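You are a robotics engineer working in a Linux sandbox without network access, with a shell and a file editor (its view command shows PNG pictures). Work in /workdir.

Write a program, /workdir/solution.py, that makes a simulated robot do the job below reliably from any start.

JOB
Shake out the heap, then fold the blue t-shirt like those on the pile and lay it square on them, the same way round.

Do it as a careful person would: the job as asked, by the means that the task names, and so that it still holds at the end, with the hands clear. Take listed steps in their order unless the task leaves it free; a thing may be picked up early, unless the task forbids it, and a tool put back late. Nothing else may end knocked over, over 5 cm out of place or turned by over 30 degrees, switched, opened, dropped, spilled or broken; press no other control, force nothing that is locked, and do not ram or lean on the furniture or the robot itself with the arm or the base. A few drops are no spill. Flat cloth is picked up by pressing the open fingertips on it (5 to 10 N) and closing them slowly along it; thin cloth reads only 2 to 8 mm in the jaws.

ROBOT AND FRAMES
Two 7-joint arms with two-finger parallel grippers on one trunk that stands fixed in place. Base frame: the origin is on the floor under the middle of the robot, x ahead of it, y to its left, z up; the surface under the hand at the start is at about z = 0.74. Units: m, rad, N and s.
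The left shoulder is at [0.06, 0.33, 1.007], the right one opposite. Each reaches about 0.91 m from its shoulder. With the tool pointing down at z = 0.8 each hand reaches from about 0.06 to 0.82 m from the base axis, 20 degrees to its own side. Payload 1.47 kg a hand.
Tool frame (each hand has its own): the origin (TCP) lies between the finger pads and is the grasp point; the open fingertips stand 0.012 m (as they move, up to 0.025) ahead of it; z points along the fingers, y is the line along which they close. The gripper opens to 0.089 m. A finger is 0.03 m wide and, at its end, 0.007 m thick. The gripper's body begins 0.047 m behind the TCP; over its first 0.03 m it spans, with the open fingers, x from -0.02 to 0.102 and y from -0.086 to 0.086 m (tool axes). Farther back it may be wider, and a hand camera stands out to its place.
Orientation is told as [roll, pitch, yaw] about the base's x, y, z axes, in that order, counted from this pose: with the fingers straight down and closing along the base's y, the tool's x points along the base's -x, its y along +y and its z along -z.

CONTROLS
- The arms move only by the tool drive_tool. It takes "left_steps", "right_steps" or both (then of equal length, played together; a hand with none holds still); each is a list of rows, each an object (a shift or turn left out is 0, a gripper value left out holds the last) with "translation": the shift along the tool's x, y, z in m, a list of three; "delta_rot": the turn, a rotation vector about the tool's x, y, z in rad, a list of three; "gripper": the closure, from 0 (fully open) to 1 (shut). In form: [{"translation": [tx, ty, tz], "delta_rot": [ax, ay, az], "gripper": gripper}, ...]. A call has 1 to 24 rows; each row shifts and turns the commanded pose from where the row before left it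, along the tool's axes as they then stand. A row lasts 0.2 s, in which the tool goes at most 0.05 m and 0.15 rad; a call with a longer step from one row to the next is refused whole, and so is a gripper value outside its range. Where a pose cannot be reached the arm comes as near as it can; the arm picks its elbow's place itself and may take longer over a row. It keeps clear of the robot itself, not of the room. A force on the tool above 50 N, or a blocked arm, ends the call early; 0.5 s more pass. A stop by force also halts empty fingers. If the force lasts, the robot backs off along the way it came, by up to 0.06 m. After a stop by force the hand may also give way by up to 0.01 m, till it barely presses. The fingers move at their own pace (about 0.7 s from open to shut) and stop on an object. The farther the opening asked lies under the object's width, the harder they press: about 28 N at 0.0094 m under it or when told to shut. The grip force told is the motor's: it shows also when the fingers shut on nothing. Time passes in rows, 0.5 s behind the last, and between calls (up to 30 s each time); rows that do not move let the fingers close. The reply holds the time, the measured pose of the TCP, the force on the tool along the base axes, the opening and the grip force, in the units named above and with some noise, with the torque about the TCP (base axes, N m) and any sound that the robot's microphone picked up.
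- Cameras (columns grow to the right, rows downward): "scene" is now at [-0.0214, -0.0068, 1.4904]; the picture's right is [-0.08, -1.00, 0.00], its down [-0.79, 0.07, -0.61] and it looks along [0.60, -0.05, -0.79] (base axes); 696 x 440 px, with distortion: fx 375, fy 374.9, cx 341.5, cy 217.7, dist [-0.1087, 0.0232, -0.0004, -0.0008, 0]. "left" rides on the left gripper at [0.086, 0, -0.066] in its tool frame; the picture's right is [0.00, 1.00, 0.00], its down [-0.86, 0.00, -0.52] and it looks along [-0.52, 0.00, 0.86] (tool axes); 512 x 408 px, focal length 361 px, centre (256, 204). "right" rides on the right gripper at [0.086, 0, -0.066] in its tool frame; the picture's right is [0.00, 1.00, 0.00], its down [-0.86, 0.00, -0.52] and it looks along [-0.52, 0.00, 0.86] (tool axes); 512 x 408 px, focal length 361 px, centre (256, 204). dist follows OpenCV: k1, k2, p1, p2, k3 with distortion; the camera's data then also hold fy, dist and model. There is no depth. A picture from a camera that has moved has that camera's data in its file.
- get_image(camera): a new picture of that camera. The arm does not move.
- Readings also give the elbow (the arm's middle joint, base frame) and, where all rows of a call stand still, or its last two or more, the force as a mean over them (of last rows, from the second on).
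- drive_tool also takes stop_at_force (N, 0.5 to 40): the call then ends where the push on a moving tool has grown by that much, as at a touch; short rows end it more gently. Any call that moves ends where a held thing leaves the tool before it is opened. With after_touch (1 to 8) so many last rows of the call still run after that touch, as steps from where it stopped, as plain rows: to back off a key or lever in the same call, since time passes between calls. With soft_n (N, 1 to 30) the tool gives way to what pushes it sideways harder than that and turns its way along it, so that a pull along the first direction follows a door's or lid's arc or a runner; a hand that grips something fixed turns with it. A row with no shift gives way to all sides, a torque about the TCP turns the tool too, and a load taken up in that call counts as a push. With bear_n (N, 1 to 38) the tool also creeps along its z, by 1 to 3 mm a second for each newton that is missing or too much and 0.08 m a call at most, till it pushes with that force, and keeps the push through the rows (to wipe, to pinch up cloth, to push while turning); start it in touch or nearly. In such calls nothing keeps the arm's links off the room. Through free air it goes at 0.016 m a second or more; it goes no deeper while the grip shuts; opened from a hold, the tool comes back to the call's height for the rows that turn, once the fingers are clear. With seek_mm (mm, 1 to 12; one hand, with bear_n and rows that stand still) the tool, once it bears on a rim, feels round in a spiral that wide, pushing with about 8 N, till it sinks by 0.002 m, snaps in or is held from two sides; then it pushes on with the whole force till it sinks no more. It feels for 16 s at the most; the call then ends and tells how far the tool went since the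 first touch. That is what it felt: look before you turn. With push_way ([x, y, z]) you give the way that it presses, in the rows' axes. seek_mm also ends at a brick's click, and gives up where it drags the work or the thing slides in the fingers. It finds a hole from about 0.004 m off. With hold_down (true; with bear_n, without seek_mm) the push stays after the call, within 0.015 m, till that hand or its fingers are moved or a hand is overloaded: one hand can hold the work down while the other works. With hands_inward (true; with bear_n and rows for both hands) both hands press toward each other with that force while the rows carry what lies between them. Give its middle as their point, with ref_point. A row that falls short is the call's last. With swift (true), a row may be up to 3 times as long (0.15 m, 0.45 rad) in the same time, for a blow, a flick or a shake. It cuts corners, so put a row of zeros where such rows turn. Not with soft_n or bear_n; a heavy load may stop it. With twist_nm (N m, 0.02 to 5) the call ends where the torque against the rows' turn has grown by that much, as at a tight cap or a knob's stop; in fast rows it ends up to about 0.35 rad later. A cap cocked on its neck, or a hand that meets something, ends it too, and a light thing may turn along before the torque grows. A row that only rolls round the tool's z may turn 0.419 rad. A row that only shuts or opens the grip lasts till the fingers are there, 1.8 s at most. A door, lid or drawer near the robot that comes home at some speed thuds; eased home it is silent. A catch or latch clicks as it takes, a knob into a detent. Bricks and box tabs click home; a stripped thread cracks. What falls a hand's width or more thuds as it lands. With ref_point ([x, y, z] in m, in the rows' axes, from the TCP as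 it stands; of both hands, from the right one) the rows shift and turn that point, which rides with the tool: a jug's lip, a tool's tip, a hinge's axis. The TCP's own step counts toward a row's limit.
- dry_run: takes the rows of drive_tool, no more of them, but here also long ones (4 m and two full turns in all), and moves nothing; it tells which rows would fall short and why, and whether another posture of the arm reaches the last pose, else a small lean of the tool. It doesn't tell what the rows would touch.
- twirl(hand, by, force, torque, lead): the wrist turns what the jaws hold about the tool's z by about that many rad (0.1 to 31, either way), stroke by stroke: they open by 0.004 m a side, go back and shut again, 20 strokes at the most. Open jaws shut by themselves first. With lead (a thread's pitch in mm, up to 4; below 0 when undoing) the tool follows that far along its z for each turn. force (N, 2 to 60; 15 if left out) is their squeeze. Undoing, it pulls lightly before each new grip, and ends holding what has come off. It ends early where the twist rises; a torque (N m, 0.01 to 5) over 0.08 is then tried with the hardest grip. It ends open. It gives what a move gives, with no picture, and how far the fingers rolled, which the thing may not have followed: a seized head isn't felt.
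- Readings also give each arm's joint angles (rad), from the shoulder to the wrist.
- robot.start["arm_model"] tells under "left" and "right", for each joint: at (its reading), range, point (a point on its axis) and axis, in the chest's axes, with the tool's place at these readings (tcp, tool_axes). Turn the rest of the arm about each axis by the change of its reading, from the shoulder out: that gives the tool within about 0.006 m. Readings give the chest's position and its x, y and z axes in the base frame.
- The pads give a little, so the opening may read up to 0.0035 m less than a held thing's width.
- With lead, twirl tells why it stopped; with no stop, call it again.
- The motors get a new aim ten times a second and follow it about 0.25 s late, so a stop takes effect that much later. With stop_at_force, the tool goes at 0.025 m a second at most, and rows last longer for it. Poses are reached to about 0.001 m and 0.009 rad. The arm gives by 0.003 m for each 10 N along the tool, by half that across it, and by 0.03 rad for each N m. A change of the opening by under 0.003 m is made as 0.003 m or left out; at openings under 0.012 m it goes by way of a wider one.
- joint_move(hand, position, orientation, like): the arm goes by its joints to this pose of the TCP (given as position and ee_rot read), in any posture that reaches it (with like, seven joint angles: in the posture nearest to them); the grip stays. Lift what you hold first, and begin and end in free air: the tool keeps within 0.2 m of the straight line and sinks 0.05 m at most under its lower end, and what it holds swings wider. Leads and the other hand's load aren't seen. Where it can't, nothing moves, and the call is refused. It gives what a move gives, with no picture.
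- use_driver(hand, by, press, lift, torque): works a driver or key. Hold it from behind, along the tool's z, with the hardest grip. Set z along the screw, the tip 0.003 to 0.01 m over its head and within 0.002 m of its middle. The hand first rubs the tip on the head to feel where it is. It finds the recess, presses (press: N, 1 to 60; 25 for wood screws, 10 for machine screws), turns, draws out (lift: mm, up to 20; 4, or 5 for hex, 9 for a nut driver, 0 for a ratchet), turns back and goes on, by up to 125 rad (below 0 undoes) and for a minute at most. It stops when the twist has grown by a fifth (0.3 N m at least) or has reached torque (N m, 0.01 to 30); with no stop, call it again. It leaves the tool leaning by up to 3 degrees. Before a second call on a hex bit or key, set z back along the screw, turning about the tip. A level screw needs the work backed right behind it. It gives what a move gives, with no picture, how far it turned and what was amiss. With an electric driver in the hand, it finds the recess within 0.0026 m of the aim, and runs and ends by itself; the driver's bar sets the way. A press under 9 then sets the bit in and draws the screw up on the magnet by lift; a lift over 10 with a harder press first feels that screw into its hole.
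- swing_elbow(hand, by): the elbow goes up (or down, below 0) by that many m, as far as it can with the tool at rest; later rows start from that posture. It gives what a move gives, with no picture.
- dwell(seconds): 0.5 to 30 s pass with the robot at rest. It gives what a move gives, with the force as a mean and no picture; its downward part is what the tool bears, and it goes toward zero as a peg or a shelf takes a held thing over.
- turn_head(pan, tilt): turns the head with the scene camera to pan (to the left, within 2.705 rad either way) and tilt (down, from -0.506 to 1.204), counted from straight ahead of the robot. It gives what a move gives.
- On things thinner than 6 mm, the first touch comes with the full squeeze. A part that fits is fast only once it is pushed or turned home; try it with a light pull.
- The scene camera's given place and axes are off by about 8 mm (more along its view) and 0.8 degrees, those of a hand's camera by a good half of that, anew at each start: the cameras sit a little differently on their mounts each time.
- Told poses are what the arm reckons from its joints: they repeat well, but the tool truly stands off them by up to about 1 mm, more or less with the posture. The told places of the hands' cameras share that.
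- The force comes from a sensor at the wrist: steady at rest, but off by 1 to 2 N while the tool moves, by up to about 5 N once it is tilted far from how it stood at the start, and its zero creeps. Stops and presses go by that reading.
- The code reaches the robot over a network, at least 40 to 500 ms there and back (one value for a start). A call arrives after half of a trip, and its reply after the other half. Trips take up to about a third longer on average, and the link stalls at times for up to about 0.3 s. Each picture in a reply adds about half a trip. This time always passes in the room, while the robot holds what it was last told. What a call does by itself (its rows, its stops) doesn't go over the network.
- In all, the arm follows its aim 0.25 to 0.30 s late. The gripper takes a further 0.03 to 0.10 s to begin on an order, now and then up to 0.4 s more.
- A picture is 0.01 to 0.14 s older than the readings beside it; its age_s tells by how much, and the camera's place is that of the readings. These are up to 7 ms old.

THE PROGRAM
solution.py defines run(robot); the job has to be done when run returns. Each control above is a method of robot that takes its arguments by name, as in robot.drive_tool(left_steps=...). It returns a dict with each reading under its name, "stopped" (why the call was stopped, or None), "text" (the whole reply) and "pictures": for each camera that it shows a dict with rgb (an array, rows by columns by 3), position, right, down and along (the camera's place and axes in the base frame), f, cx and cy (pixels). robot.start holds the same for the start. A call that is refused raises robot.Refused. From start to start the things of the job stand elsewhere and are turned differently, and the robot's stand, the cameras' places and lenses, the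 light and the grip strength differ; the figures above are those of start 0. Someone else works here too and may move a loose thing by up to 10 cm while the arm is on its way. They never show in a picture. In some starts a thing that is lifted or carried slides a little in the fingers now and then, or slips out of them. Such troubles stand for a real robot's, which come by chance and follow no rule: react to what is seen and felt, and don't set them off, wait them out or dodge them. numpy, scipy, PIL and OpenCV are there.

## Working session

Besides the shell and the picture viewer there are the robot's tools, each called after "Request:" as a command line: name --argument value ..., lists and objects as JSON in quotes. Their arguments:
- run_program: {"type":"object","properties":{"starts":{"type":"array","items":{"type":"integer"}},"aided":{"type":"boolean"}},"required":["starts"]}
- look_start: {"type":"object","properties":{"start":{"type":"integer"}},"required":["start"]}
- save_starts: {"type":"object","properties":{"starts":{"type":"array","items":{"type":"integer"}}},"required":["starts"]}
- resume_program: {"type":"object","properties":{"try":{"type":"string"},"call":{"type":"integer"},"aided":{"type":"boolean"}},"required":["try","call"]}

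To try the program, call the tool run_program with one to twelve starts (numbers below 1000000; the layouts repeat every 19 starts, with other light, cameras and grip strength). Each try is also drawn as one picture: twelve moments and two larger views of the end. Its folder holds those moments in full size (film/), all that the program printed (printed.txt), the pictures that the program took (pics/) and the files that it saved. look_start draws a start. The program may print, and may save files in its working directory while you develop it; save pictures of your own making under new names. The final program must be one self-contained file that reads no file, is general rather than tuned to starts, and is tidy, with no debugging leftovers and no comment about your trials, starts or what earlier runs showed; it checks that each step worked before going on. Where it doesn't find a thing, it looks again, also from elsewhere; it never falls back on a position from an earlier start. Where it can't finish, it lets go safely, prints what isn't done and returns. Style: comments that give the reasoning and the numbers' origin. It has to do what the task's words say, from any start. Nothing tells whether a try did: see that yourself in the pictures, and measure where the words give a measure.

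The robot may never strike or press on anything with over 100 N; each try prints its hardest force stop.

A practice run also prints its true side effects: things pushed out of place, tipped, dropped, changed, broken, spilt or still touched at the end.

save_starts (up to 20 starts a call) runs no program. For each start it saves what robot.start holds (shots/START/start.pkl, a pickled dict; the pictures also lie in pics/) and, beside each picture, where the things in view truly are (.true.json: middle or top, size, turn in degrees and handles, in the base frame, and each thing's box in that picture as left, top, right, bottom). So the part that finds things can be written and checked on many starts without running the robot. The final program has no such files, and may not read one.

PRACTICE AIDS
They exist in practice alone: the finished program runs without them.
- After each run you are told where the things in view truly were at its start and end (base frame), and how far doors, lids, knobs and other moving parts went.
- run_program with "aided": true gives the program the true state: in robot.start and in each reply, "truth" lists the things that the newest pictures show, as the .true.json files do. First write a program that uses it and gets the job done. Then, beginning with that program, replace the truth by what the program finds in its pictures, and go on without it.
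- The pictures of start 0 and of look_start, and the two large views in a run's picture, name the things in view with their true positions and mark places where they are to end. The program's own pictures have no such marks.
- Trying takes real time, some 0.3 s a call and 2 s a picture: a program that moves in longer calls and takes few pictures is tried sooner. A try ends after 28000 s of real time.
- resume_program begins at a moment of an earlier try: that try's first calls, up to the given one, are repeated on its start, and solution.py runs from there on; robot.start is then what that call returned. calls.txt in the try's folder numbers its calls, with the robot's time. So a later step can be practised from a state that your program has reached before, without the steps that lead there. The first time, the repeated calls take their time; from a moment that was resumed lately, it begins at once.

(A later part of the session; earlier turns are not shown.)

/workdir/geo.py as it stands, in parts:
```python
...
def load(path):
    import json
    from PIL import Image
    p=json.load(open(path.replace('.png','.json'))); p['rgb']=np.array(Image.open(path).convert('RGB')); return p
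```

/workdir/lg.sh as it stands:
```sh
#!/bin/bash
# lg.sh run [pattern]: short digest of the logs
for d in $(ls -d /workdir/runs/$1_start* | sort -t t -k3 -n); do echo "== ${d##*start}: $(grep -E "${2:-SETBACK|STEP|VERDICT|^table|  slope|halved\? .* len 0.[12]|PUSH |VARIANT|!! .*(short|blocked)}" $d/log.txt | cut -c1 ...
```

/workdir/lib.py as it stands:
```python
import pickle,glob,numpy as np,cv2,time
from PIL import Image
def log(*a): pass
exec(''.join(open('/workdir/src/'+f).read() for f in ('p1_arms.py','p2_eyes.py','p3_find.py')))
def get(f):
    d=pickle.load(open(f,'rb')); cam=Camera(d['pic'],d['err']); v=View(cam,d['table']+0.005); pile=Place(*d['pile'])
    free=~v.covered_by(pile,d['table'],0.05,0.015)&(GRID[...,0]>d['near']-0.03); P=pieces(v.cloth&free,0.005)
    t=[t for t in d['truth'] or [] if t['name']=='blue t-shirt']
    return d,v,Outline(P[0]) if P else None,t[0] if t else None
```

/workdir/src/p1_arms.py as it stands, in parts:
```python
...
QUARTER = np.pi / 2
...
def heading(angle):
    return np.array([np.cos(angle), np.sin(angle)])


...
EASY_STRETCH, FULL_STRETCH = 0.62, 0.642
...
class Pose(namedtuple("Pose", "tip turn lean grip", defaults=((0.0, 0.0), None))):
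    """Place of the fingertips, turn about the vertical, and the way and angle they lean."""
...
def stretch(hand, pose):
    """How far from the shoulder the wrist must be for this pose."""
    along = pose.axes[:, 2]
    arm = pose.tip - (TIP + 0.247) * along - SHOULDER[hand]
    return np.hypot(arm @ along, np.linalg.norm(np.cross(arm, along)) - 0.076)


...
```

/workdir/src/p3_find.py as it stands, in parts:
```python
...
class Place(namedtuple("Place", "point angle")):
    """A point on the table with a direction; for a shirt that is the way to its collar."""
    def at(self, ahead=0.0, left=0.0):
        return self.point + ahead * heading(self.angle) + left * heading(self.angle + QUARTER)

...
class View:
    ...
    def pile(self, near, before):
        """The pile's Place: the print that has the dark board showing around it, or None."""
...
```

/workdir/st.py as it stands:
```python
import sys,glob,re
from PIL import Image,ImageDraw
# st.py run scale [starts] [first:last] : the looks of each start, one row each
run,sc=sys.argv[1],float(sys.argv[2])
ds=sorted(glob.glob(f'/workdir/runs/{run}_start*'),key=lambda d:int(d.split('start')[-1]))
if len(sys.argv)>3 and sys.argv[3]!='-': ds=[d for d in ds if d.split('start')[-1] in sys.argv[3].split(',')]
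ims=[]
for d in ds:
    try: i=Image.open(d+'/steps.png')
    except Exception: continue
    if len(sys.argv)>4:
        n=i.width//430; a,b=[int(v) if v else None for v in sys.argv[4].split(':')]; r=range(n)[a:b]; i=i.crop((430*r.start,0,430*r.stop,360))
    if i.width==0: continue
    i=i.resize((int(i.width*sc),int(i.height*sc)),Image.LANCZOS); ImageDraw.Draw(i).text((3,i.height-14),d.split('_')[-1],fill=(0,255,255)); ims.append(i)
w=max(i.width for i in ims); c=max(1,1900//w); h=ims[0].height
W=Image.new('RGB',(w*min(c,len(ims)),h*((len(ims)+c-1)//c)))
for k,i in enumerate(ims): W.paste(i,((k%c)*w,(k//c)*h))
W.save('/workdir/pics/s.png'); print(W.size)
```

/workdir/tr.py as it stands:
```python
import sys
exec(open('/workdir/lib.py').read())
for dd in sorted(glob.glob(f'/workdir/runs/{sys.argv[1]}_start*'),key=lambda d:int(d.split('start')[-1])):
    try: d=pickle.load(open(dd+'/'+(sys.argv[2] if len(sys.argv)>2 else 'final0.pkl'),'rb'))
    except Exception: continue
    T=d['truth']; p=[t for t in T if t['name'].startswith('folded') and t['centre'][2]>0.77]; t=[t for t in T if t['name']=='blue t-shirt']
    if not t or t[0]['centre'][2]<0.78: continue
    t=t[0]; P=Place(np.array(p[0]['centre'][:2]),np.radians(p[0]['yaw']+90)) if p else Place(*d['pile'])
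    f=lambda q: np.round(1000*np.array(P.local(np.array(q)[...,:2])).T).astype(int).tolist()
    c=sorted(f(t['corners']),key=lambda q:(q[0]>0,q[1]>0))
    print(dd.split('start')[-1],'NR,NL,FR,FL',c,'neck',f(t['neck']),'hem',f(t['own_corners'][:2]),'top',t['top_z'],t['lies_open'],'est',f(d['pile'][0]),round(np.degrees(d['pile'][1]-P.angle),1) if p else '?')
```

Request:
run_program --starts '[114,115,116,119,120,122,123,124,127,128,130,121]' --aided true

```text
start 114: the program ran to its end; ended at 575 s after 237 calls; force stops 0; side effects: none; picture: runs/034_start114/film.png
truly, at the start (base frame, m): blue t-shirt middle [0.54, -0.007, 0.775], its own corners (two of the hem, then the upper outer ends) [[0.538, -0.072, 0.741], [0.515, -0.007, 0.741], [0.593, 0.087, 0.741], [0.585, -0.001, 0.741]], the middle of its top edge [0.567, -0.002, 0.816], 17% lying open; folded blue t-shirt middle [0.559, -0.37, 0.78], turned -113.0 degrees; folded blue t-shirt middle [0.57, -0.367, 0.759], turned -115.0 degrees; shirt board middle [0.566, -0.37, 0.744], turned -114.0 degrees
truly, at the end (base frame, m): blue t-shirt middle [0.544, -0.372, 0.804], its own corners (two of the hem, then the upper outer ends) [[0.653, -0.367, 0.792], [0.597, -0.421, 0.794], [0.554, -0.347, 0.793], [0.585, -0.406, 0.796]], the middle of its top edge [0.669, -0.425, 0.791], 31% lying open; folded blue t-shirt middle [0.561, -0.372, 0.78], turned -112.0 degrees; folded blue t-shirt middle [0.571, -0.368, 0.759], turned -115.0 degrees; shirt board middle [0.567, -0.371, 0.744], turned -113.0 degrees
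Done: the shirt lies folded on the pile.

start 115: the program ran to its end; ended at 215 s after 89 calls; force stops 0; side effects: none; picture: runs/034_start115/film.png
truly, at the start (base frame, m): blue t-shirt middle [0.546, 0.014, 0.775], its own corners (two of the hem, then the upper outer ends) [[0.593, -0.032, 0.741], [0.529, -0.004, 0.741], [0.512, 0.116, 0.741], [0.572, 0.051, 0.741]], the middle of its top edge [0.56, 0.037, 0.816], 17% lying open; folded blue t-shirt middle [0.45, -0.347, 0.78], turned -102.0 degrees; folded blue t-shirt middle [0.46, -0.351, 0.759], turned -104.0 degrees; shirt board middle [0.456, -0.346, 0.744], turned -103.0 degrees
truly, at the end (base frame, m): blue t-shirt middle [0.436, -0.343, 0.802], its own corners (two of the hem, then the upper outer ends) [[0.562, -0.32, 0.792], [0.52, -0.371, 0.792], [0.459, -0.304, 0.791], [0.465, -0.372, 0.8]], the middle of its top edge [0.562, -0.375, 0.792], 29% lying open; folded blue t-shirt middle [0.45, -0.347, 0.78], turned -102.0 degrees; folded blue t-shirt middle [0.46, -0.351, 0.759], turned -104.0 degrees; shirt board middle [0.456, -0.346, 0.744], turned -103.0 degrees
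Done: the shirt lies folded on the pile.

start 116: the program ran to its end; ended at 251 s after 102 calls; force stops 0; side effects: none; picture: runs/034_start116/film.png
truly, at the start (base frame, m): blue t-shirt middle [0.643, -0.052, 0.775], its own corners (two of the hem, then the upper outer ends) [[0.673, -0.11, 0.741], [0.621, -0.063, 0.741], [0.643, 0.056, 0.741], [0.679, -0.024, 0.741]], the middle of its top edge [0.663, -0.034, 0.816], 17% lying open; folded blue t-shirt middle [0.552, -0.362, 0.78], turned -90.0 degrees; folded blue t-shirt middle [0.561, -0.359, 0.759], turned -93.0 degrees; shirt board middle [0.557, -0.359, 0.744], turned -92.0 degrees
truly, at the end (base frame, m): blue t-shirt middle [0.543, -0.366, 0.803], its own corners (two of the hem, then the upper outer ends) [[0.658, -0.323, 0.792], [0.637, -0.377, 0.792], [0.565, -0.322, 0.791], [0.576, -0.388, 0.808]], the middle of its top edge [0.669, -0.365, 0.795], 29% lying open; folded blue t-shirt middle [0.554, -0.364, 0.78], turned -89.0 degrees; folded blue t-shirt middle [0.563, -0.36, 0.759], turned -92.0 degrees; shirt board middle [0.559, -0.361, 0.744], turned -90.0 degrees
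Done: the shirt lies folded on the pile.

start 119: the program ran to its end; ended at 240 s after 102 calls; force stops 0; side effects: none; picture: runs/034_start119/film.png
truly, at the start (base frame, m): blue t-shirt middle [0.529, -0.112, 0.775], its own corners (two of the hem, then the upper outer ends) [[0.559, -0.17, 0.741], [0.507, -0.123, 0.741], [0.529, -0.004, 0.741], [0.565, -0.084, 0.741]], the middle of its top edge [0.549, -0.094, 0.816], 17% lying open; folded blue t-shirt middle [0.425, -0.427, 0.78], turned -98.0 degrees; folded blue t-shirt middle [0.434, -0.431, 0.759], turned -100.0 degrees; shirt board middle [0.431, -0.425, 0.744], turned -99.0 degrees
truly, at the end (base frame, m): blue t-shirt middle [0.414, -0.43, 0.803], its own corners (two of the hem, then the upper outer ends) [[0.529, -0.398, 0.792], [0.497, -0.457, 0.798], [0.445, -0.384, 0.791], [0.444, -0.456, 0.803]], the middle of its top edge [0.544, -0.443, 0.792], 28% lying open; folded blue t-shirt middle [0.427, -0.43, 0.78], turned -96.0 degrees; folded blue t-shirt middle [0.436, -0.432, 0.759], turned -98.0 degrees; shirt board middle [0.433, -0.428, 0.744], turned -97.0 degrees
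Done: the shirt lies folded on the pile.

start 120: the program ran to its end; ended at 329 s after 115 calls; force stops 0; side effects: none; picture: runs/034_start120/film.png
truly, at the start (base frame, m): blue t-shirt middle [0.549, -0.273, 0.775], its own corners (two of the hem, then the upper outer ends) [[0.574, -0.334, 0.741], [0.526, -0.283, 0.741], [0.558, -0.166, 0.741], [0.587, -0.249, 0.741]], the middle of its top edge [0.571, -0.257, 0.816], 17% lying open; folded blue t-shirt middle [0.437, -0.57, 0.78], turned -94.0 degrees; folded blue t-shirt middle [0.446, -0.571, 0.759], turned -97.0 degrees; shirt board middle [0.443, -0.568, 0.744], turned -96.0 degrees
truly, at the end (base frame, m): blue t-shirt middle [0.429, -0.565, 0.804], its own corners (two of the hem, then the upper outer ends) [[0.541, -0.533, 0.792], [0.519, -0.573, 0.794], [0.439, -0.503, 0.791], [0.458, -0.561, 0.807]], the middle of its top edge [0.553, -0.587, 0.793], 28% lying open; folded blue t-shirt middle [0.44, -0.569, 0.78], turned -93.0 degrees; folded blue t-shirt middle [0.449, -0.569, 0.759], turned -95.0 degrees; shirt board middle [0.446, -0.567, 0.744], turned -94.0 degrees
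Done: the shirt lies folded on the pile.

start 122: the program ran to its end; ended at 243 s after 95 calls; force stops 0; side effects: none; picture: runs/034_start122/film.png
truly, at the start (base frame, m): blue t-shirt middle [0.491, -0.087, 0.775], its own corners (two of the hem, then the upper outer ends) [[0.502, -0.151, 0.741], [0.466, -0.091, 0.741], [0.523, 0.016, 0.741], [0.533, -0.071, 0.741]], the middle of its top edge [0.516, -0.076, 0.816], 17% lying open; folded blue t-shirt middle [0.45, -0.354, 0.78], turned -90.0 degrees; folded blue t-shirt middle [0.459, -0.351, 0.759], turned -93.0 degrees; shirt board middle [0.456, -0.351, 0.744], turned -91.0 degrees
truly, at the end (base frame, m): blue t-shirt middle [0.437, -0.353, 0.803], its own corners (two of the hem, then the upper outer ends) [[0.545, -0.31, 0.792], [0.516, -0.353, 0.792], [0.465, -0.301, 0.791], [0.475, -0.37, 0.804]], the middle of its top edge [0.571, -0.36, 0.791], 29% lying open; folded blue t-shirt middle [0.45, -0.354, 0.78], turned -90.0 degrees; folded blue t-shirt middle [0.459, -0.351, 0.759], turned -93.0 degrees; shirt board middle [0.456, -0.351, 0.744], turned -91.0 degrees
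Done: the shirt lies folded on the pile.

start 123: the program ran to its end; ended at 206 s after 88 calls; force stops 0; side effects: none; picture: runs/034_start123/film.png
truly, at the start (base frame, m): blue t-shirt middle [0.487, -0.068, 0.775], its own corners (two of the hem, then the upper outer ends) [[0.483, -0.134, 0.741], [0.462, -0.067, 0.741], [0.541, 0.025, 0.741], [0.532, -0.063, 0.741]], the middle of its top edge [0.514, -0.063, 0.816], 17% lying open; folded blue t-shirt middle [0.443, -0.368, 0.78], turned -82.0 degrees; folded blue t-shirt middle [0.455, -0.357, 0.759], turned -85.0 degrees; shirt board middle [0.448, -0.364, 0.744], turned -84.0 degrees
truly, at the end (base frame, m): blue t-shirt middle [0.434, -0.367, 0.804], its own corners (two of the hem, then the upper outer ends) [[0.538, -0.321, 0.792], [0.536, -0.364, 0.792], [0.446, -0.312, 0.791], [0.48, -0.4, 0.802]], the middle of its top edge [0.561, -0.357, 0.79], 27% lying open; folded blue t-shirt middle [0.443, -0.368, 0.78], turned -82.0 degrees; folded blue t-shirt middle [0.455, -0.357, 0.759], turned -85.0 degrees; shirt board middle [0.448, -0.364, 0.744], turned -84.0 degrees
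Done: the shirt lies folded on the pile.

start 124: the program ran to its end; ended at 229 s after 93 calls; force stops 0; side effects: none; picture: runs/034_start124/film.png
truly, at the start (base frame, m): blue t-shirt middle [0.553, -0.047, 0.775], its own corners (two of the hem, then the upper outer ends) [[0.559, -0.112, 0.741], [0.528, -0.05, 0.741], [0.593, 0.053, 0.741], [0.597, -0.035, 0.741]], the middle of its top edge [0.579, -0.038, 0.816], 17% lying open; folded blue t-shirt middle [0.503, -0.324, 0.78], turned -91.0 degrees; folded blue t-shirt middle [0.512, -0.321, 0.759], turned -93.0 degrees; shirt board middle [0.509, -0.321, 0.744], turned -92.0 degrees
truly, at the end (base frame, m): blue t-shirt middle [0.492, -0.326, 0.806], its own corners (two of the hem, then the upper outer ends) [[0.596, -0.297, 0.792], [0.57, -0.311, 0.799], [0.515, -0.273, 0.791], [0.53, -0.355, 0.8]], the middle of its top edge [0.624, -0.329, 0.79], 27% lying open; folded blue t-shirt middle [0.503, -0.324, 0.78], turned -91.0 degrees; folded blue t-shirt middle [0.512, -0.321, 0.759], turned -93.0 degrees; shirt board middle [0.509, -0.321, 0.744], turned -92.0 degrees
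Done: the shirt lies folded on the pile.

start 127: the program ran to its end; ended at 222 s after 90 calls; force stops 0; side effects: none; picture: runs/034_start127/film.png
truly, at the start (base frame, m): blue t-shirt middle [0.586, -0.083, 0.775], its own corners (two of the hem, then the upper outer ends) [[0.614, -0.142, 0.741], [0.564, -0.094, 0.741], [0.59, 0.024, 0.741], [0.623, -0.057, 0.741]], the middle of its top edge [0.607, -0.066, 0.816], 17% lying open; folded blue t-shirt middle [0.493, -0.367, 0.78], turned -95.0 degrees; folded blue t-shirt middle [0.502, -0.368, 0.759], turned -97.0 degrees; shirt board middle [0.499, -0.364, 0.744], turned -96.0 degrees
truly, at the end (base frame, m): blue t-shirt middle [0.48, -0.37, 0.807], its own corners (two of the hem, then the upper outer ends) [[0.578, -0.345, 0.792], [0.54, -0.354, 0.801], [0.519, -0.319, 0.791], [0.516, -0.41, 0.808]], the middle of its top edge [0.619, -0.375, 0.789], 28% lying open; folded blue t-shirt middle [0.493, -0.367, 0.78], turned -95.0 degrees; folded blue t-shirt middle [0.502, -0.368, 0.759], turned -97.0 degrees; shirt board middle [0.499, -0.364, 0.744], turned -96.0 degrees
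Done: the shirt lies folded on the pile.

start 128: the program ran to its end; ended at 213 s after 90 calls; force stops 0; side effects: none; picture: runs/034_start128/film.png
truly, at the start (base frame, m): blue t-shirt middle [0.563, 0.158, 0.775], its own corners (two of the hem, then the upper outer ends) [[0.583, 0.095, 0.741], [0.54, 0.15, 0.741], [0.582, 0.264, 0.741], [0.604, 0.179, 0.741]], the middle of its top edge [0.587, 0.172, 0.816], 17% lying open; folded blue t-shirt middle [0.469, -0.216, 0.78], turned -100.0 degrees; folded blue t-shirt middle [0.479, -0.22, 0.759], turned -102.0 degrees; shirt board middle [0.475, -0.214, 0.744], turned -101.0 degrees
truly, at the end (base frame, m): blue t-shirt middle [0.461, -0.216, 0.804], its own corners (two of the hem, then the upper outer ends) [[0.579, -0.191, 0.792], [0.554, -0.232, 0.793], [0.487, -0.163, 0.791], [0.5, -0.226, 0.807]], the middle of its top edge [0.584, -0.244, 0.791], 28% lying open
Done: the shirt lies folded on the pile.

start 130: the program ran to its end; ended at 232 s after 92 calls; force stops 0; side effects: none; picture: runs/034_start130/film.png
truly, at the start (base frame, m): blue t-shirt middle [0.533, 0.03, 0.775], its own corners (two of the hem, then the upper outer ends) [[0.569, -0.024, 0.741], [0.512, 0.016, 0.741], [0.519, 0.137, 0.741], [0.565, 0.062, 0.741]], the middle of its top edge [0.551, 0.051, 0.816], 17% lying open; folded blue t-shirt middle [0.381, -0.335, 0.78], turned -90.0 degrees; folded blue t-shirt middle [0.39, -0.331, 0.759], turned -93.0 degrees; shirt board middle [0.387, -0.332, 0.744], turned -91.0 degrees
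truly, at the end (base frame, m): blue t-shirt middle [0.377, -0.331, 0.804], its own corners (two of the hem, then the upper outer ends) [[0.482, -0.298, 0.792], [0.479, -0.333, 0.792], [0.401, -0.275, 0.791], [0.404, -0.348, 0.807]], the middle of its top edge [0.503, -0.33, 0.797], 27% lying open; folded blue t-shirt middle [0.381, -0.335, 0.78], turned -90.0 degrees; folded blue t-shirt middle [0.39, -0.331, 0.759], turned -93.0 degrees; shirt board middle [0.387, -0.332, 0.744], turned -91.0 degrees
Done: the shirt lies folded on the pile.

start 121: the program ran to its end; ended at 251 s after 100 calls; force stops 0; side effects: none; picture: runs/034_start121/film.png
truly, at the start (base frame, m): blue t-shirt middle [0.651, -0.083, 0.775], its own corners (two of the hem, then the upper outer ends) [[0.672, -0.145, 0.741], [0.628, -0.091, 0.741], [0.666, 0.024, 0.741], [0.691, -0.061, 0.741]], the middle of its top edge [0.674, -0.068, 0.816], 17% lying open; folded blue t-shirt middle [0.544, -0.357, 0.78], turned -85.0 degrees; folded blue t-shirt middle [0.556, -0.35, 0.759], turned -88.0 degrees; shirt board middle [0.549, -0.354, 0.744], turned -87.0 degrees
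truly, at the end (base frame, m): blue t-shirt middle [0.538, -0.361, 0.805], its own corners (two of the hem, then the upper outer ends) [[0.646, -0.31, 0.792], [0.641, -0.363, 0.792], [0.552, -0.307, 0.791], [0.562, -0.367, 0.806]], the middle of its top edge [0.665, -0.351, 0.795], 27% lying open; folded blue t-shirt middle [0.547, -0.36, 0.78], turned -83.0 degrees; folded blue t-shirt middle [0.559, -0.35, 0.759], turned -86.0 degrees; shirt board middle [0.552, -0.356, 0.744], turned -85.0 degrees
Done: the shirt lies folded on the pile.
```

```bash
cd /workdir; ./lg.sh 034 'SETBACK|VARIANT|PUSH |!! .*(short|blocked)'; for d in runs/034*; do grep -A1 LOOK $d/log.txt | grep -o 'top [0-9.]*' | tail -3 | tr '\n' ' '; grep halved $d/log.txt | tail -1; done; python3 tr.py 034; python3 fin.py 034
```

```text
== 114: PUSH 0.12|VARIANT A out|!! None ['left hand out of reach, approached as far as the arm can: row 7 (row 7: the arm is stretched; short by 0.01 m and 0.1|SETBACK a hand fell short of its goal|!! None ['left hand out of reach, approached as far as the arm can: row 1 (row 1: the arm is stretched; short by 0.034 m and 0.|SETBACK the left hand has no cloth|SETBACK the left hand has no cloth|SETBACK the left hand has no cloth|VARIANT A out|
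== 115: VARIANT B across+crease|
== 116: PUSH 0.03|VARIANT C out+crease|
== 119: PUSH 0.03|VARIANT A out|
== 120: PUSH 0.16|VARIANT B across+crease|SETBACK something lies beside the board|
== 121: PUSH 0.03|VARIANT C out+crease|
== 122: VARIANT C out+crease|
== 123: VARIANT A out|
== 124: VARIANT B across+crease|
== 127: VARIANT C out+crease|
== 128: VARIANT A out|
== 130: VARIANT B across+crease|
top 0.769 top 0.763 top 0.769   halved? slope 0.6 crease -0.061 len 0.258 rough 0.0019 ang -89.7
top 0.773 top 0.769 top 0.769   halved? slope 0.4 crease -0.057 len 0.25 rough 0.0007 ang -89.9
top 0.762 top 0.762 top 0.759   halved? slope 0.7 crease -0.054 len 0.246 rough 0.0008 ang -90.1
top 0.769 top 0.77 top 0.77   halved? slope 0.6 crease -0.059 len 0.252 rough 0.0012 ang -89.3
top 0.77 top 0.77 top 0.77   halved? slope 0.5 crease -0.053 len 0.247 rough 0.0008 ang -88.9
top 0.764 top 0.764 top 0.762   halved? slope 0.2 crease -0.048 len 0.243 rough 0.0006 ang -90.6
top 0.774 top 0.769 top 0.769   halved? slope 0.4 crease -0.062 len 0.257 rough 0.0012 ang -89.3
top 0.766 top 0.774 top 0.77   halved? slope -1.5 crease -0.055 len 0.25 rough 0.0015 ang -90.3
top 0.771 top 0.767 top 0.767   halved? slope -0.8 crease -0.059 len 0.253 rough 0.0007 ang -90.4
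top 0.772 top 0.773 top 0.773   halved? slope 0.0 crease -0.059 len 0.255 rough 0.0021 ang -89.7
top 0.763 top 0.777 top 0.771   halved? slope 0.2 crease -0.053 len 0.247 rough 0.001 ang -88.1
top 0.765 top 0.773 top 0.773   halved? slope 0.1 crease -0.052 len 0.248 rough 0.0007 ang -89.4
114 NR,NL,FR,FL [[-112, -126], [-130, 86], [132, -66], [94, 114]] neck [120, -9] hem [[83, 39], [52, -32]] top 0.826 0.31 est [-3, 0] -1.2
115 NR,NL,FR,FL [[-136, -94], [-115, 93], [95, -107], [105, 103]] neck [115, -4] hem [[104, 50], [73, -9]] top 0.829 0.29 est [0, -2] 0.1
116 NR,NL,FR,FL [[-131, -101], [-114, 94], [95, -111], [104, 99]] neck [115, -3] hem [[105, 39], [83, -14]] top 0.827 0.29 est [-3, 2] -1.2
119 NR,NL,FR,FL [[-118, -97], [-126, 88], [103, -104], [104, 102]] neck [118, -1] hem [[98, 42], [72, -20]] top 0.839 0.28 est [-2, -1] -1.2
120 NR,NL,FR,FL [[-126, -83], [-119, 95], [105, -97], [108, 93]] neck [114, -12] hem [[99, 41], [79, 0]] top 0.838 0.28 est [-1, -1] -1.1
121 NR,NL,FR,FL [[-103, -97], [-117, 90], [102, -106], [109, 96]] neck [118, -5] hem [[104, 38], [93, -14]] top 0.843 0.27 est [-3, -1] -1.9
122 NR,NL,FR,FL [[-129, -90], [-119, 95], [103, -108], [109, 102]] neck [121, -6] hem [[95, 44], [66, 1]] top 0.839 0.29 est [0, -1] -0.8
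123 NR,NL,FR,FL [[-121, -80], [-115, 96], [101, -106], [103, 103]] neck [118, -6] hem [[101, 33], [93, -9]] top 0.845 0.27 est [2, -3] -0.7
124 NR,NL,FR,FL [[-104, -89], [-121, 83], [110, -105], [105, 96]] neck [121, -3] hem [[93, 29], [67, 14]] top 0.846 0.27 est [1, -4] 0.1
127 NR,NL,FR,FL [[-141, -68], [-112, 92], [116, -90], [109, 99]] neck [126, 3] hem [[83, 29], [46, 17]] top 0.839 0.28 est [0, -1] 0.1
128 NR,NL,FR,FL [[-122, -81], [-114, 89], [108, -102], [100, 99]] neck [117, -8] hem [[103, 44], [86, -1]] top 0.842 0.28 est [0, -4] -0.4
130 NR,NL,FR,FL [[-114, -77], [-123, 91], [112, -98], [112, 97]] neck [122, 5] hem [[101, 37], [98, 2]] top 0.837 0.27 est [1, 1] -0.7
```

View /workdir/pics/s.png

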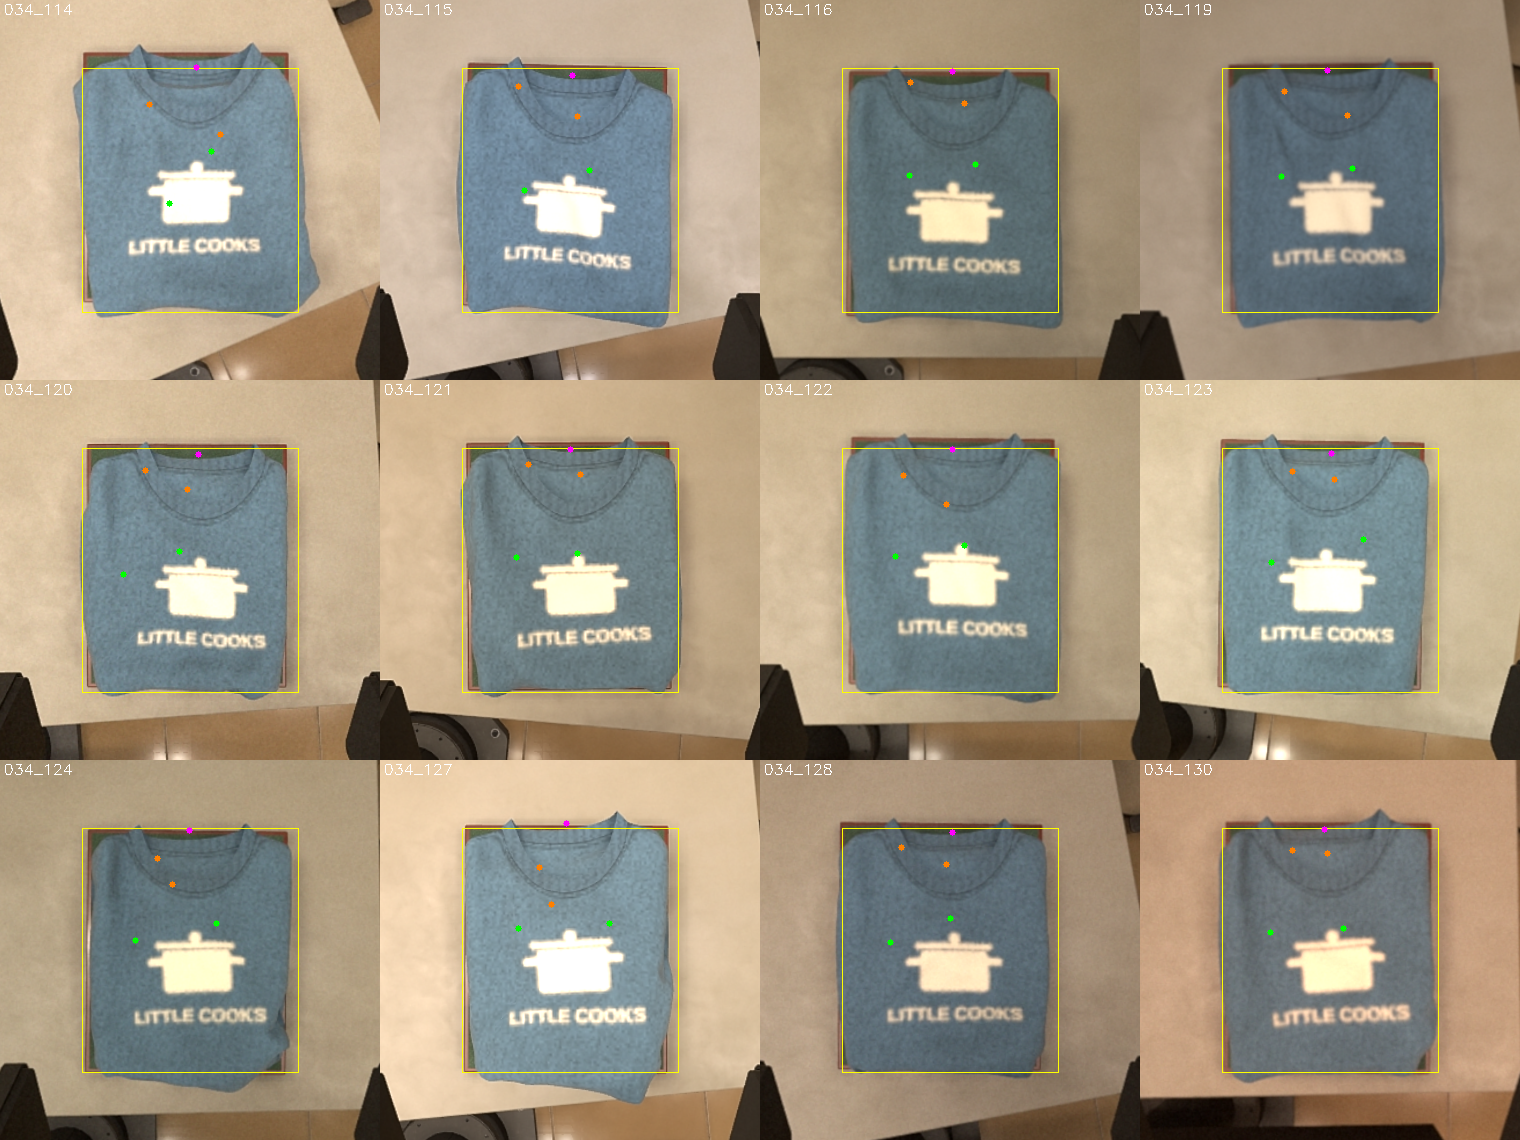

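```bash
cd /workdir; grep -n -B7 -A12 "fell short" runs/034_start114/log.txt | cut -c1-250; grep -E "LOOK|STEP|SETBACK|STATE|taut|print share" runs/034_start114/log.txt | tr '\n' '|'; echo; grep -B5 -A12 "beside the board" runs/034_start120/log.txt | cut -c1-220; python3 st.py 034 0.55 114 5:13
```

```text
99-   t=205.8/2539 | l [0.66, 0.187, 0.769] tn -1.58 ln 0.00 e 3 F [0.2, 0.3, -0.4] w 39.9 | r [0.659, -0.002, 0.77] tn -1.58 ln 0.00 e 3 F [-0.3, 0.0, -0.3] w 39.9
100-   t=206.7/2554 | l [0.661, 0.187, 0.745] tn -1.58 ln 0.00 e 5 F [-0.4, 0.5, 4.8] w 39.9 | r [0.659, -0.001, 0.743] tn -1.58 ln 0.00 e 2 F [0.7, 0.7, 5.8] w 39.9
101-   t=207.8/2586 | l [0.661, 0.187, 0.746] tn -1.58 ln 0.00 e 4 F [0.1, 1.1, 4.2] w 7.3 | r [0.659, -0.001, 0.746] tn -1.58 ln 0.01 e 3 F [-0.7, 0.3, 1.4] w 6.6
102-   t=209.7/2633 | l [0.66, 0.187, 0.813] tn -1.58 ln 0.01 e 2 F [0.0, 0.3, -0.4] w 6.6 | r [0.658, -0.003, 0.815] tn -1.58 ln 0.01 e 2 F [-0.1, 0.4, -0.5] w 6.6
103-   t=213.2/2706 | l [0.547, 0.058, 1.17] tn -0.99 ln 0.12 e 3 F [0.4, 0.4, -0.5] w 6.3 | r [0.651, -0.103, 1.172] tn -0.99 ln 0.32 e 2 F [-0.6, 0.2, -0.4] w 6.3
104-   t=216.2/2756 | l [0.552, -0.005, 1.169] tn -0.75 ln 0.57 e 343 F [0.4, -0.3, -0.8] w 5.9 | r [0.69, -0.14, 1.171] tn -0.72 ln 0.50 e 307 F [-1.3, 0.2, 0.0] w 6.3
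105-   !! None ['left hand out of reach, approached as far as the arm can: row 7 (row 7: the arm is stretched; short by 0.01 m and 0.105 rad)']
106:SETBACK a hand fell short of its goal
107-   t=217.5/2778 | l [0.552, -0.005, 1.169] tn -0.75 ln 0.57 e 0 F [0.2, 0.1, -0.1] w 39.9
108-   t=218.4/2792 | l [0.552, -0.003, 1.169] tn -0.75 ln 0.57 e 105 F [0.2, 0.3, 0.0] w 39.9
109-   !! None ['left hand out of reach, approached as far as the arm can: row 1 (row 1: the arm is stretched; short by 0.034 m and 0.0 rad)']
110-   park left 221.6 [-0.511, -0.012, -0.044, 1.66, 0.0, 1.496, 0.0]
111-   t=227.9/2877 | r [0.594, 0.116, 1.044] tn 0.70 ln 0.45 e 2 F [-0.8, -0.3, -0.3] w 5.9
112-   t=229.8/2896 | r [0.664, 0.117, 0.83] tn 0.64 ln 0.23 e 1 F [-0.7, 0.0, -0.2] w 5.9
113-   t=231.7/2911 | r [0.664, 0.118, 0.83] tn 0.64 ln 0.24 e 1 F [-0.4, -0.3, 0.1] w 30.1
114-   t=233.5/2923 | r [0.636, 0.096, 1.027] tn 0.64 ln 0.24 e 1 F [-0.4, -0.2, 0.4] w 30.1
115-   park right 235.5 [-0.401, -0.016, -0.161, 1.663, 0.003, 1.494, -0.002]
116-LOOK 6
117-  TRUTH [[0.66, 0.131, 0.796], [0.647, 0.154, 0.741], [0.596, 0.157, 0.741], [0.619, 0.166, 0.786]] neck [0.694, 0.078, 0.754] top 0.849 open 0.12
118-STATE area 0.026 hem 0.58
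LOOK 0|STATE area 0.033 hem 0.62|LOOK 1|  taut 0.452 -> 0.486|STEP draw_out|LOOK 2|STATE area 0.123 hem 1.0|  taut 0.298 -> 0.301|  print share 0.47|STEP spread_by_hem|LOOK 3|STEP fold_in_half|LOOK 4|STEP fold_onto_pile|LOOK 5|SETBACK a hand fell short of its goal|LOOK 6|STATE area 0.026 hem 0.58|SETBACK the left hand has no cloth|LOOK 7|STATE area 0.025 hem 0.57|SETBACK the left hand has no cloth|LOOK 8|STATE area 0.025 hem 0.56|SETBACK the left hand has no cloth|LOOK 9|STATE area 0.025 hem 0.55|STEP fetch|LOOK 10|STATE area 0.034 hem 0.64|LOOK 11|  taut 0.432 -> 0.481|STEP draw_out|LOOK 12|STATE area 0.108 hem 0.85|  taut 0.447 -> 0.474|STEP open_by_corners|LOOK 13|STATE area 0.125 hem 1.0|  taut 0.3 -> 0.294|  print share 0.46|STEP spread_by_hem|LOOK 14|STEP fold_in_half|LOOK 15|STEP fold_onto_pile|
   park right 280.8 [-0.524, -0.016, -0.042, 1.662, 0.007, 1.494, -0.005]
STEP fold_onto_pile
   t=286.3/3479 | r [0.466, -0.234, 0.815] tn 1.50 ln 0.16 e 3 F [0.1, 0.4, 1.0] w 88.7
   t=291.2/3485 | r [0.466, -0.235, 0.73] tn 1.50 ln 0.16 e 1 F [-1.0, 0.3, 2.1] w 89.3
   !! stopped in row 2 (right hand): the force on the tool changed by as much as was asked; the commanded pose now lies on the row's line, as far along as the tool got []
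SETBACK something lies beside the board
   t=293.4/3487 | l [0.46, 0.58, 1.08] tn 0.56 ln 0.00 e 1 F [-0.2, -0.5, -0.6] w 39.7
   t=294.9/3490 | l [0.46, 0.58, 1.19] tn 0.56 ln 0.00 e 1 F [-0.1, -0.2, -0.8] w 39.7
   park left 296.6 [-0.653, -0.017, 0.093, 1.667, 0.003, 1.492, 0.003]
   t=299.0/3495 | r [0.471, -0.233, 0.741] tn 1.50 ln 0.14 e 12 F [-4.1, 1.7, 23.5] w 44.3
   t=300.4/3497 | r [0.467, -0.226, 0.813] tn 1.50 ln 0.15 e 26 F [-0.3, 0.5, 0.7] w 39.7
   !! stopped in row 3 (right hand): the held thing left the tool; the commanded pose is now the measured one []
   park right 303.4 [-0.457, -0.014, -0.098, 1.662, -0.002, 1.492, 0.003]
   t=309.8/3510 | r [0.466, -0.235, 0.818] tn 1.50 ln 0.15 e 1 F [-0.1, 0.6, 0.7] w 88.7
   t=314.1/3516 | r [0.466, -0.235, 0.732] tn 1.50 ln 0.15 e 1 F [-0.1, 0.6, 0.7] w 88.7
   t=317.9/3530 | r [0.451, -0.439, 0.732] tn 1.50 ln 0.15 e 1 F [-0.1, 3.1, 0.8] w 88.7
   t=320.0/3533 | r [0.454, -0.4, 0.928] tn 1.50 ln 0.15 e 1 F [-0.1, 0.6, 0.6] w 88.7
   park right 323.6 [-0.539, -0.012, -0.019, 1.66, 0.002, 1.496, 0.002]
(1892, 198)
```

View /workdir/pics/s.png

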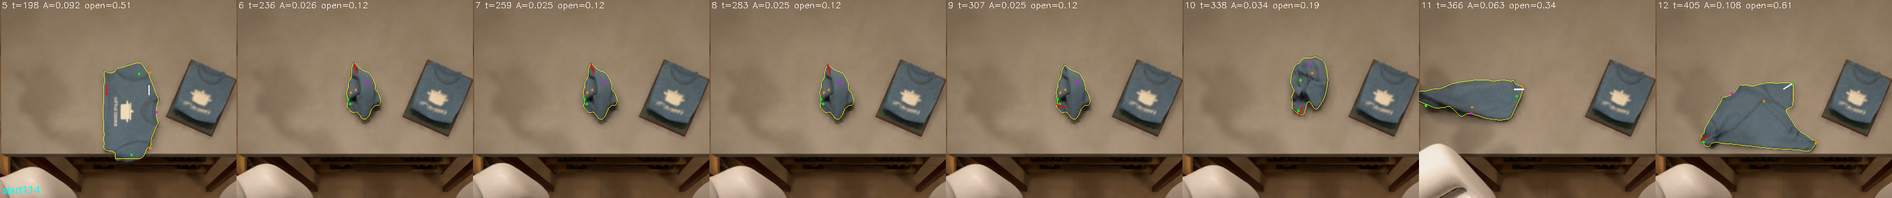

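```bash
cd /workdir; cat > reach.py <<'E'
from lib import *
import json
P=[]
for s in range(19):
    f=glob.glob(f'shots/{s}/pics/*scene*.true.json') or glob.glob(f'shots/{s}/*/*scene*.true.json')
    T=json.load(open(f[0])); T=T if isinstance(T,list) else T.get('things',T)
    p=max((t for t in T if t['name'].startswith('folded')),key=lambda t:t['centre'][2]); P.append(Place(np.array(p['centre'][:2]),np.radians(p['yaw']+90)))
if __name__=='__main__':
  dl=0.025
  ST=((0.0, 0.38,0.4*dl), (0.06, 0.355,0.9*dl), (0.135, 0.285,dl), (0.195, 0.225,dl), (0.265, 0.15,0.5*dl))
  def best(pile,st,d,b0=0.7):
    tip=np.array([*pile.at(-0.105,0.1075-st[0]+st[2]),0.79+st[1]])
    ps=[Pose(tip,pile.angle,b*heading(pile.angle-QUARTER+d)) for b in np.arange(b0,1.45,0.04)]
    p=next((p for p in ps if stretch('left',p)<EASY_STRETCH),min(ps,key=lambda p:stretch('left',p)))
    return stretch('left',p),np.linalg.norm(p.lean)
  for s,p in enumerate(P):
    o=f'{s} {np.round(p.point,2)} {np.degrees(p.angle):.0f}'
    for d in (-0.15,0.15):
        for sh in np.arange(0,0.5,0.01):
            r=[best(Place(p.at(0,sh),p.angle),st,d) for st in ST]
            if max(x[0] for x in r)<0.635: break
        o+=f' | d{d} shift {sh:.2f} '+' '.join(f'{a:.3f}/{b:.2f}' for a,b in r)
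    print(o)
E
python3 reach.py
```

```text
0 [ 0.56 -0.37] -23 | d-0.15 shift 0.10 0.626/1.42 0.620/1.38 0.619/1.18 0.618/1.18 0.632/1.42 | d0.15 shift 0.00 0.617/0.90 0.615/0.90 0.616/0.86 0.618/0.90 0.620/1.26
1 [ 0.45 -0.35] -12 | d-0.15 shift 0.00 0.573/0.70 0.581/0.70 0.588/0.70 0.606/0.70 0.618/0.94 | d0.15 shift 0.00 0.537/0.70 0.546/0.70 0.555/0.70 0.576/0.70 0.616/0.74
2 [ 0.55 -0.36] 0 | d-0.15 shift 0.04 0.587/0.70 0.601/0.70 0.616/0.70 0.620/0.82 0.628/1.42 | d0.15 shift 0.01 0.573/0.70 0.589/0.70 0.610/0.70 0.615/0.82 0.633/1.42
3 [ 0.55 -0.29] -9 | d-0.15 shift 0.00 0.596/0.70 0.601/0.70 0.602/0.70 0.615/0.70 0.619/0.98 | d0.15 shift 0.00 0.556/0.70 0.561/0.70 0.565/0.70 0.580/0.70 0.615/0.74
4 [ 0.43 -0.34] -7 | d-0.15 shift 0.00 0.542/0.70 0.554/0.70 0.566/0.70 0.588/0.70 0.619/0.82 | d0.15 shift 0.00 0.511/0.70 0.524/0.70 0.538/0.70 0.563/0.70 0.615/0.70
5 [ 0.42 -0.43] -8 | d-0.15 shift 0.03 0.581/0.70 0.596/0.70 0.613/0.70 0.619/0.82 0.629/1.42 | d0.15 shift 0.01 0.563/0.70 0.581/0.70 0.602/0.70 0.615/0.78 0.629/1.42
6 [ 0.44 -0.57] -4 | d-0.15 shift 0.18 0.579/0.70 0.595/0.70 0.615/0.70 0.615/0.86 0.634/1.42 | d0.15 shift 0.17 0.557/0.70 0.576/0.70 0.599/0.70 0.613/0.78 0.630/1.34
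7 [ 0.54 -0.36] 5 | d-0.15 shift 0.03 0.573/0.70 0.590/0.70 0.611/0.70 0.618/0.82 0.631/1.42 | d0.15 shift 0.02 0.553/0.70 0.572/0.70 0.596/0.70 0.618/0.74 0.629/1.30
8 [ 0.45 -0.35] 0 | d-0.15 shift 0.00 0.548/0.70 0.565/0.70 0.585/0.70 0.614/0.70 0.619/1.10 | d0.15 shift 0.00 0.523/0.70 0.541/0.70 0.564/0.70 0.594/0.70 0.616/0.94
9 [ 0.44 -0.37] 8 | d-0.15 shift 0.00 0.544/0.70 0.566/0.70 0.594/0.70 0.620/0.74 0.628/1.42 | d0.15 shift 0.00 0.529/0.70 0.552/0.70 0.581/0.70 0.616/0.70 0.627/1.22
10 [ 0.5  -0.32] -1 | d-0.15 shift 0.00 0.561/0.70 0.575/0.70 0.590/0.70 0.615/0.70 0.620/1.06 | d0.15 shift 0.00 0.531/0.70 0.546/0.70 0.563/0.70 0.590/0.70 0.618/0.86
11 [ 0.47 -0.44] 18 | d-0.15 shift 0.09 0.533/0.70 0.557/0.70 0.588/0.70 0.617/0.74 0.634/1.30 | d0.15 shift 0.09 0.529/0.70 0.553/0.70 0.585/0.70 0.613/0.74 0.634/1.26
12 [ 0.51 -0.29] 19 | d-0.15 shift 0.00 0.523/0.70 0.545/0.70 0.573/0.70 0.607/0.70 0.619/1.10 | d0.15 shift 0.00 0.512/0.70 0.535/0.70 0.564/0.70 0.599/0.70 0.619/1.02
13 [ 0.49 -0.37] -5 | d-0.15 shift 0.00 0.590/0.70 0.603/0.70 0.619/0.70 0.617/0.86 0.632/1.42 | d0.15 shift 0.00 0.558/0.70 0.573/0.70 0.591/0.70 0.617/0.70 0.620/1.10
14 [ 0.47 -0.22] -10 | d-0.15 shift 0.00 0.517/0.70 0.515/0.70 0.507/0.70 0.515/0.70 0.549/0.70 | d0.15 shift 0.00 0.478/0.70 0.477/0.70 0.471/0.70 0.481/0.70 0.519/0.70
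15 [ 0.47 -0.38] 23 | d-0.15 shift 0.05 0.526/0.70 0.550/0.70 0.581/0.70 0.618/0.70 0.629/1.26 | d0.15 shift 0.05 0.526/0.70 0.550/0.70 0.581/0.70 0.618/0.70 0.629/1.26
16 [ 0.38 -0.34] 0 | d-0.15 shift 0.00 0.505/0.70 0.521/0.70 0.540/0.70 0.569/0.70 0.620/0.74 | d0.15 shift 0.00 0.484/0.70 0.502/0.70 0.523/0.70 0.553/0.70 0.613/0.70
17 [ 0.58 -0.18] 15 | d-0.15 shift 0.00 0.506/0.70 0.520/0.70 0.535/0.70 0.560/0.70 0.614/0.70 | d0.15 shift 0.00 0.481/0.70 0.496/0.70 0.513/0.70 0.540/0.70 0.597/0.70
18 [ 0.52 -0.34] -5 | d-0.15 shift 0.00 0.589/0.70 0.600/0.70 0.613/0.70 0.615/0.82 0.621/1.42 | d0.15 shift 0.00 0.555/0.70 0.567/0.70 0.582/0.70 0.606/0.70 0.616/0.98
```

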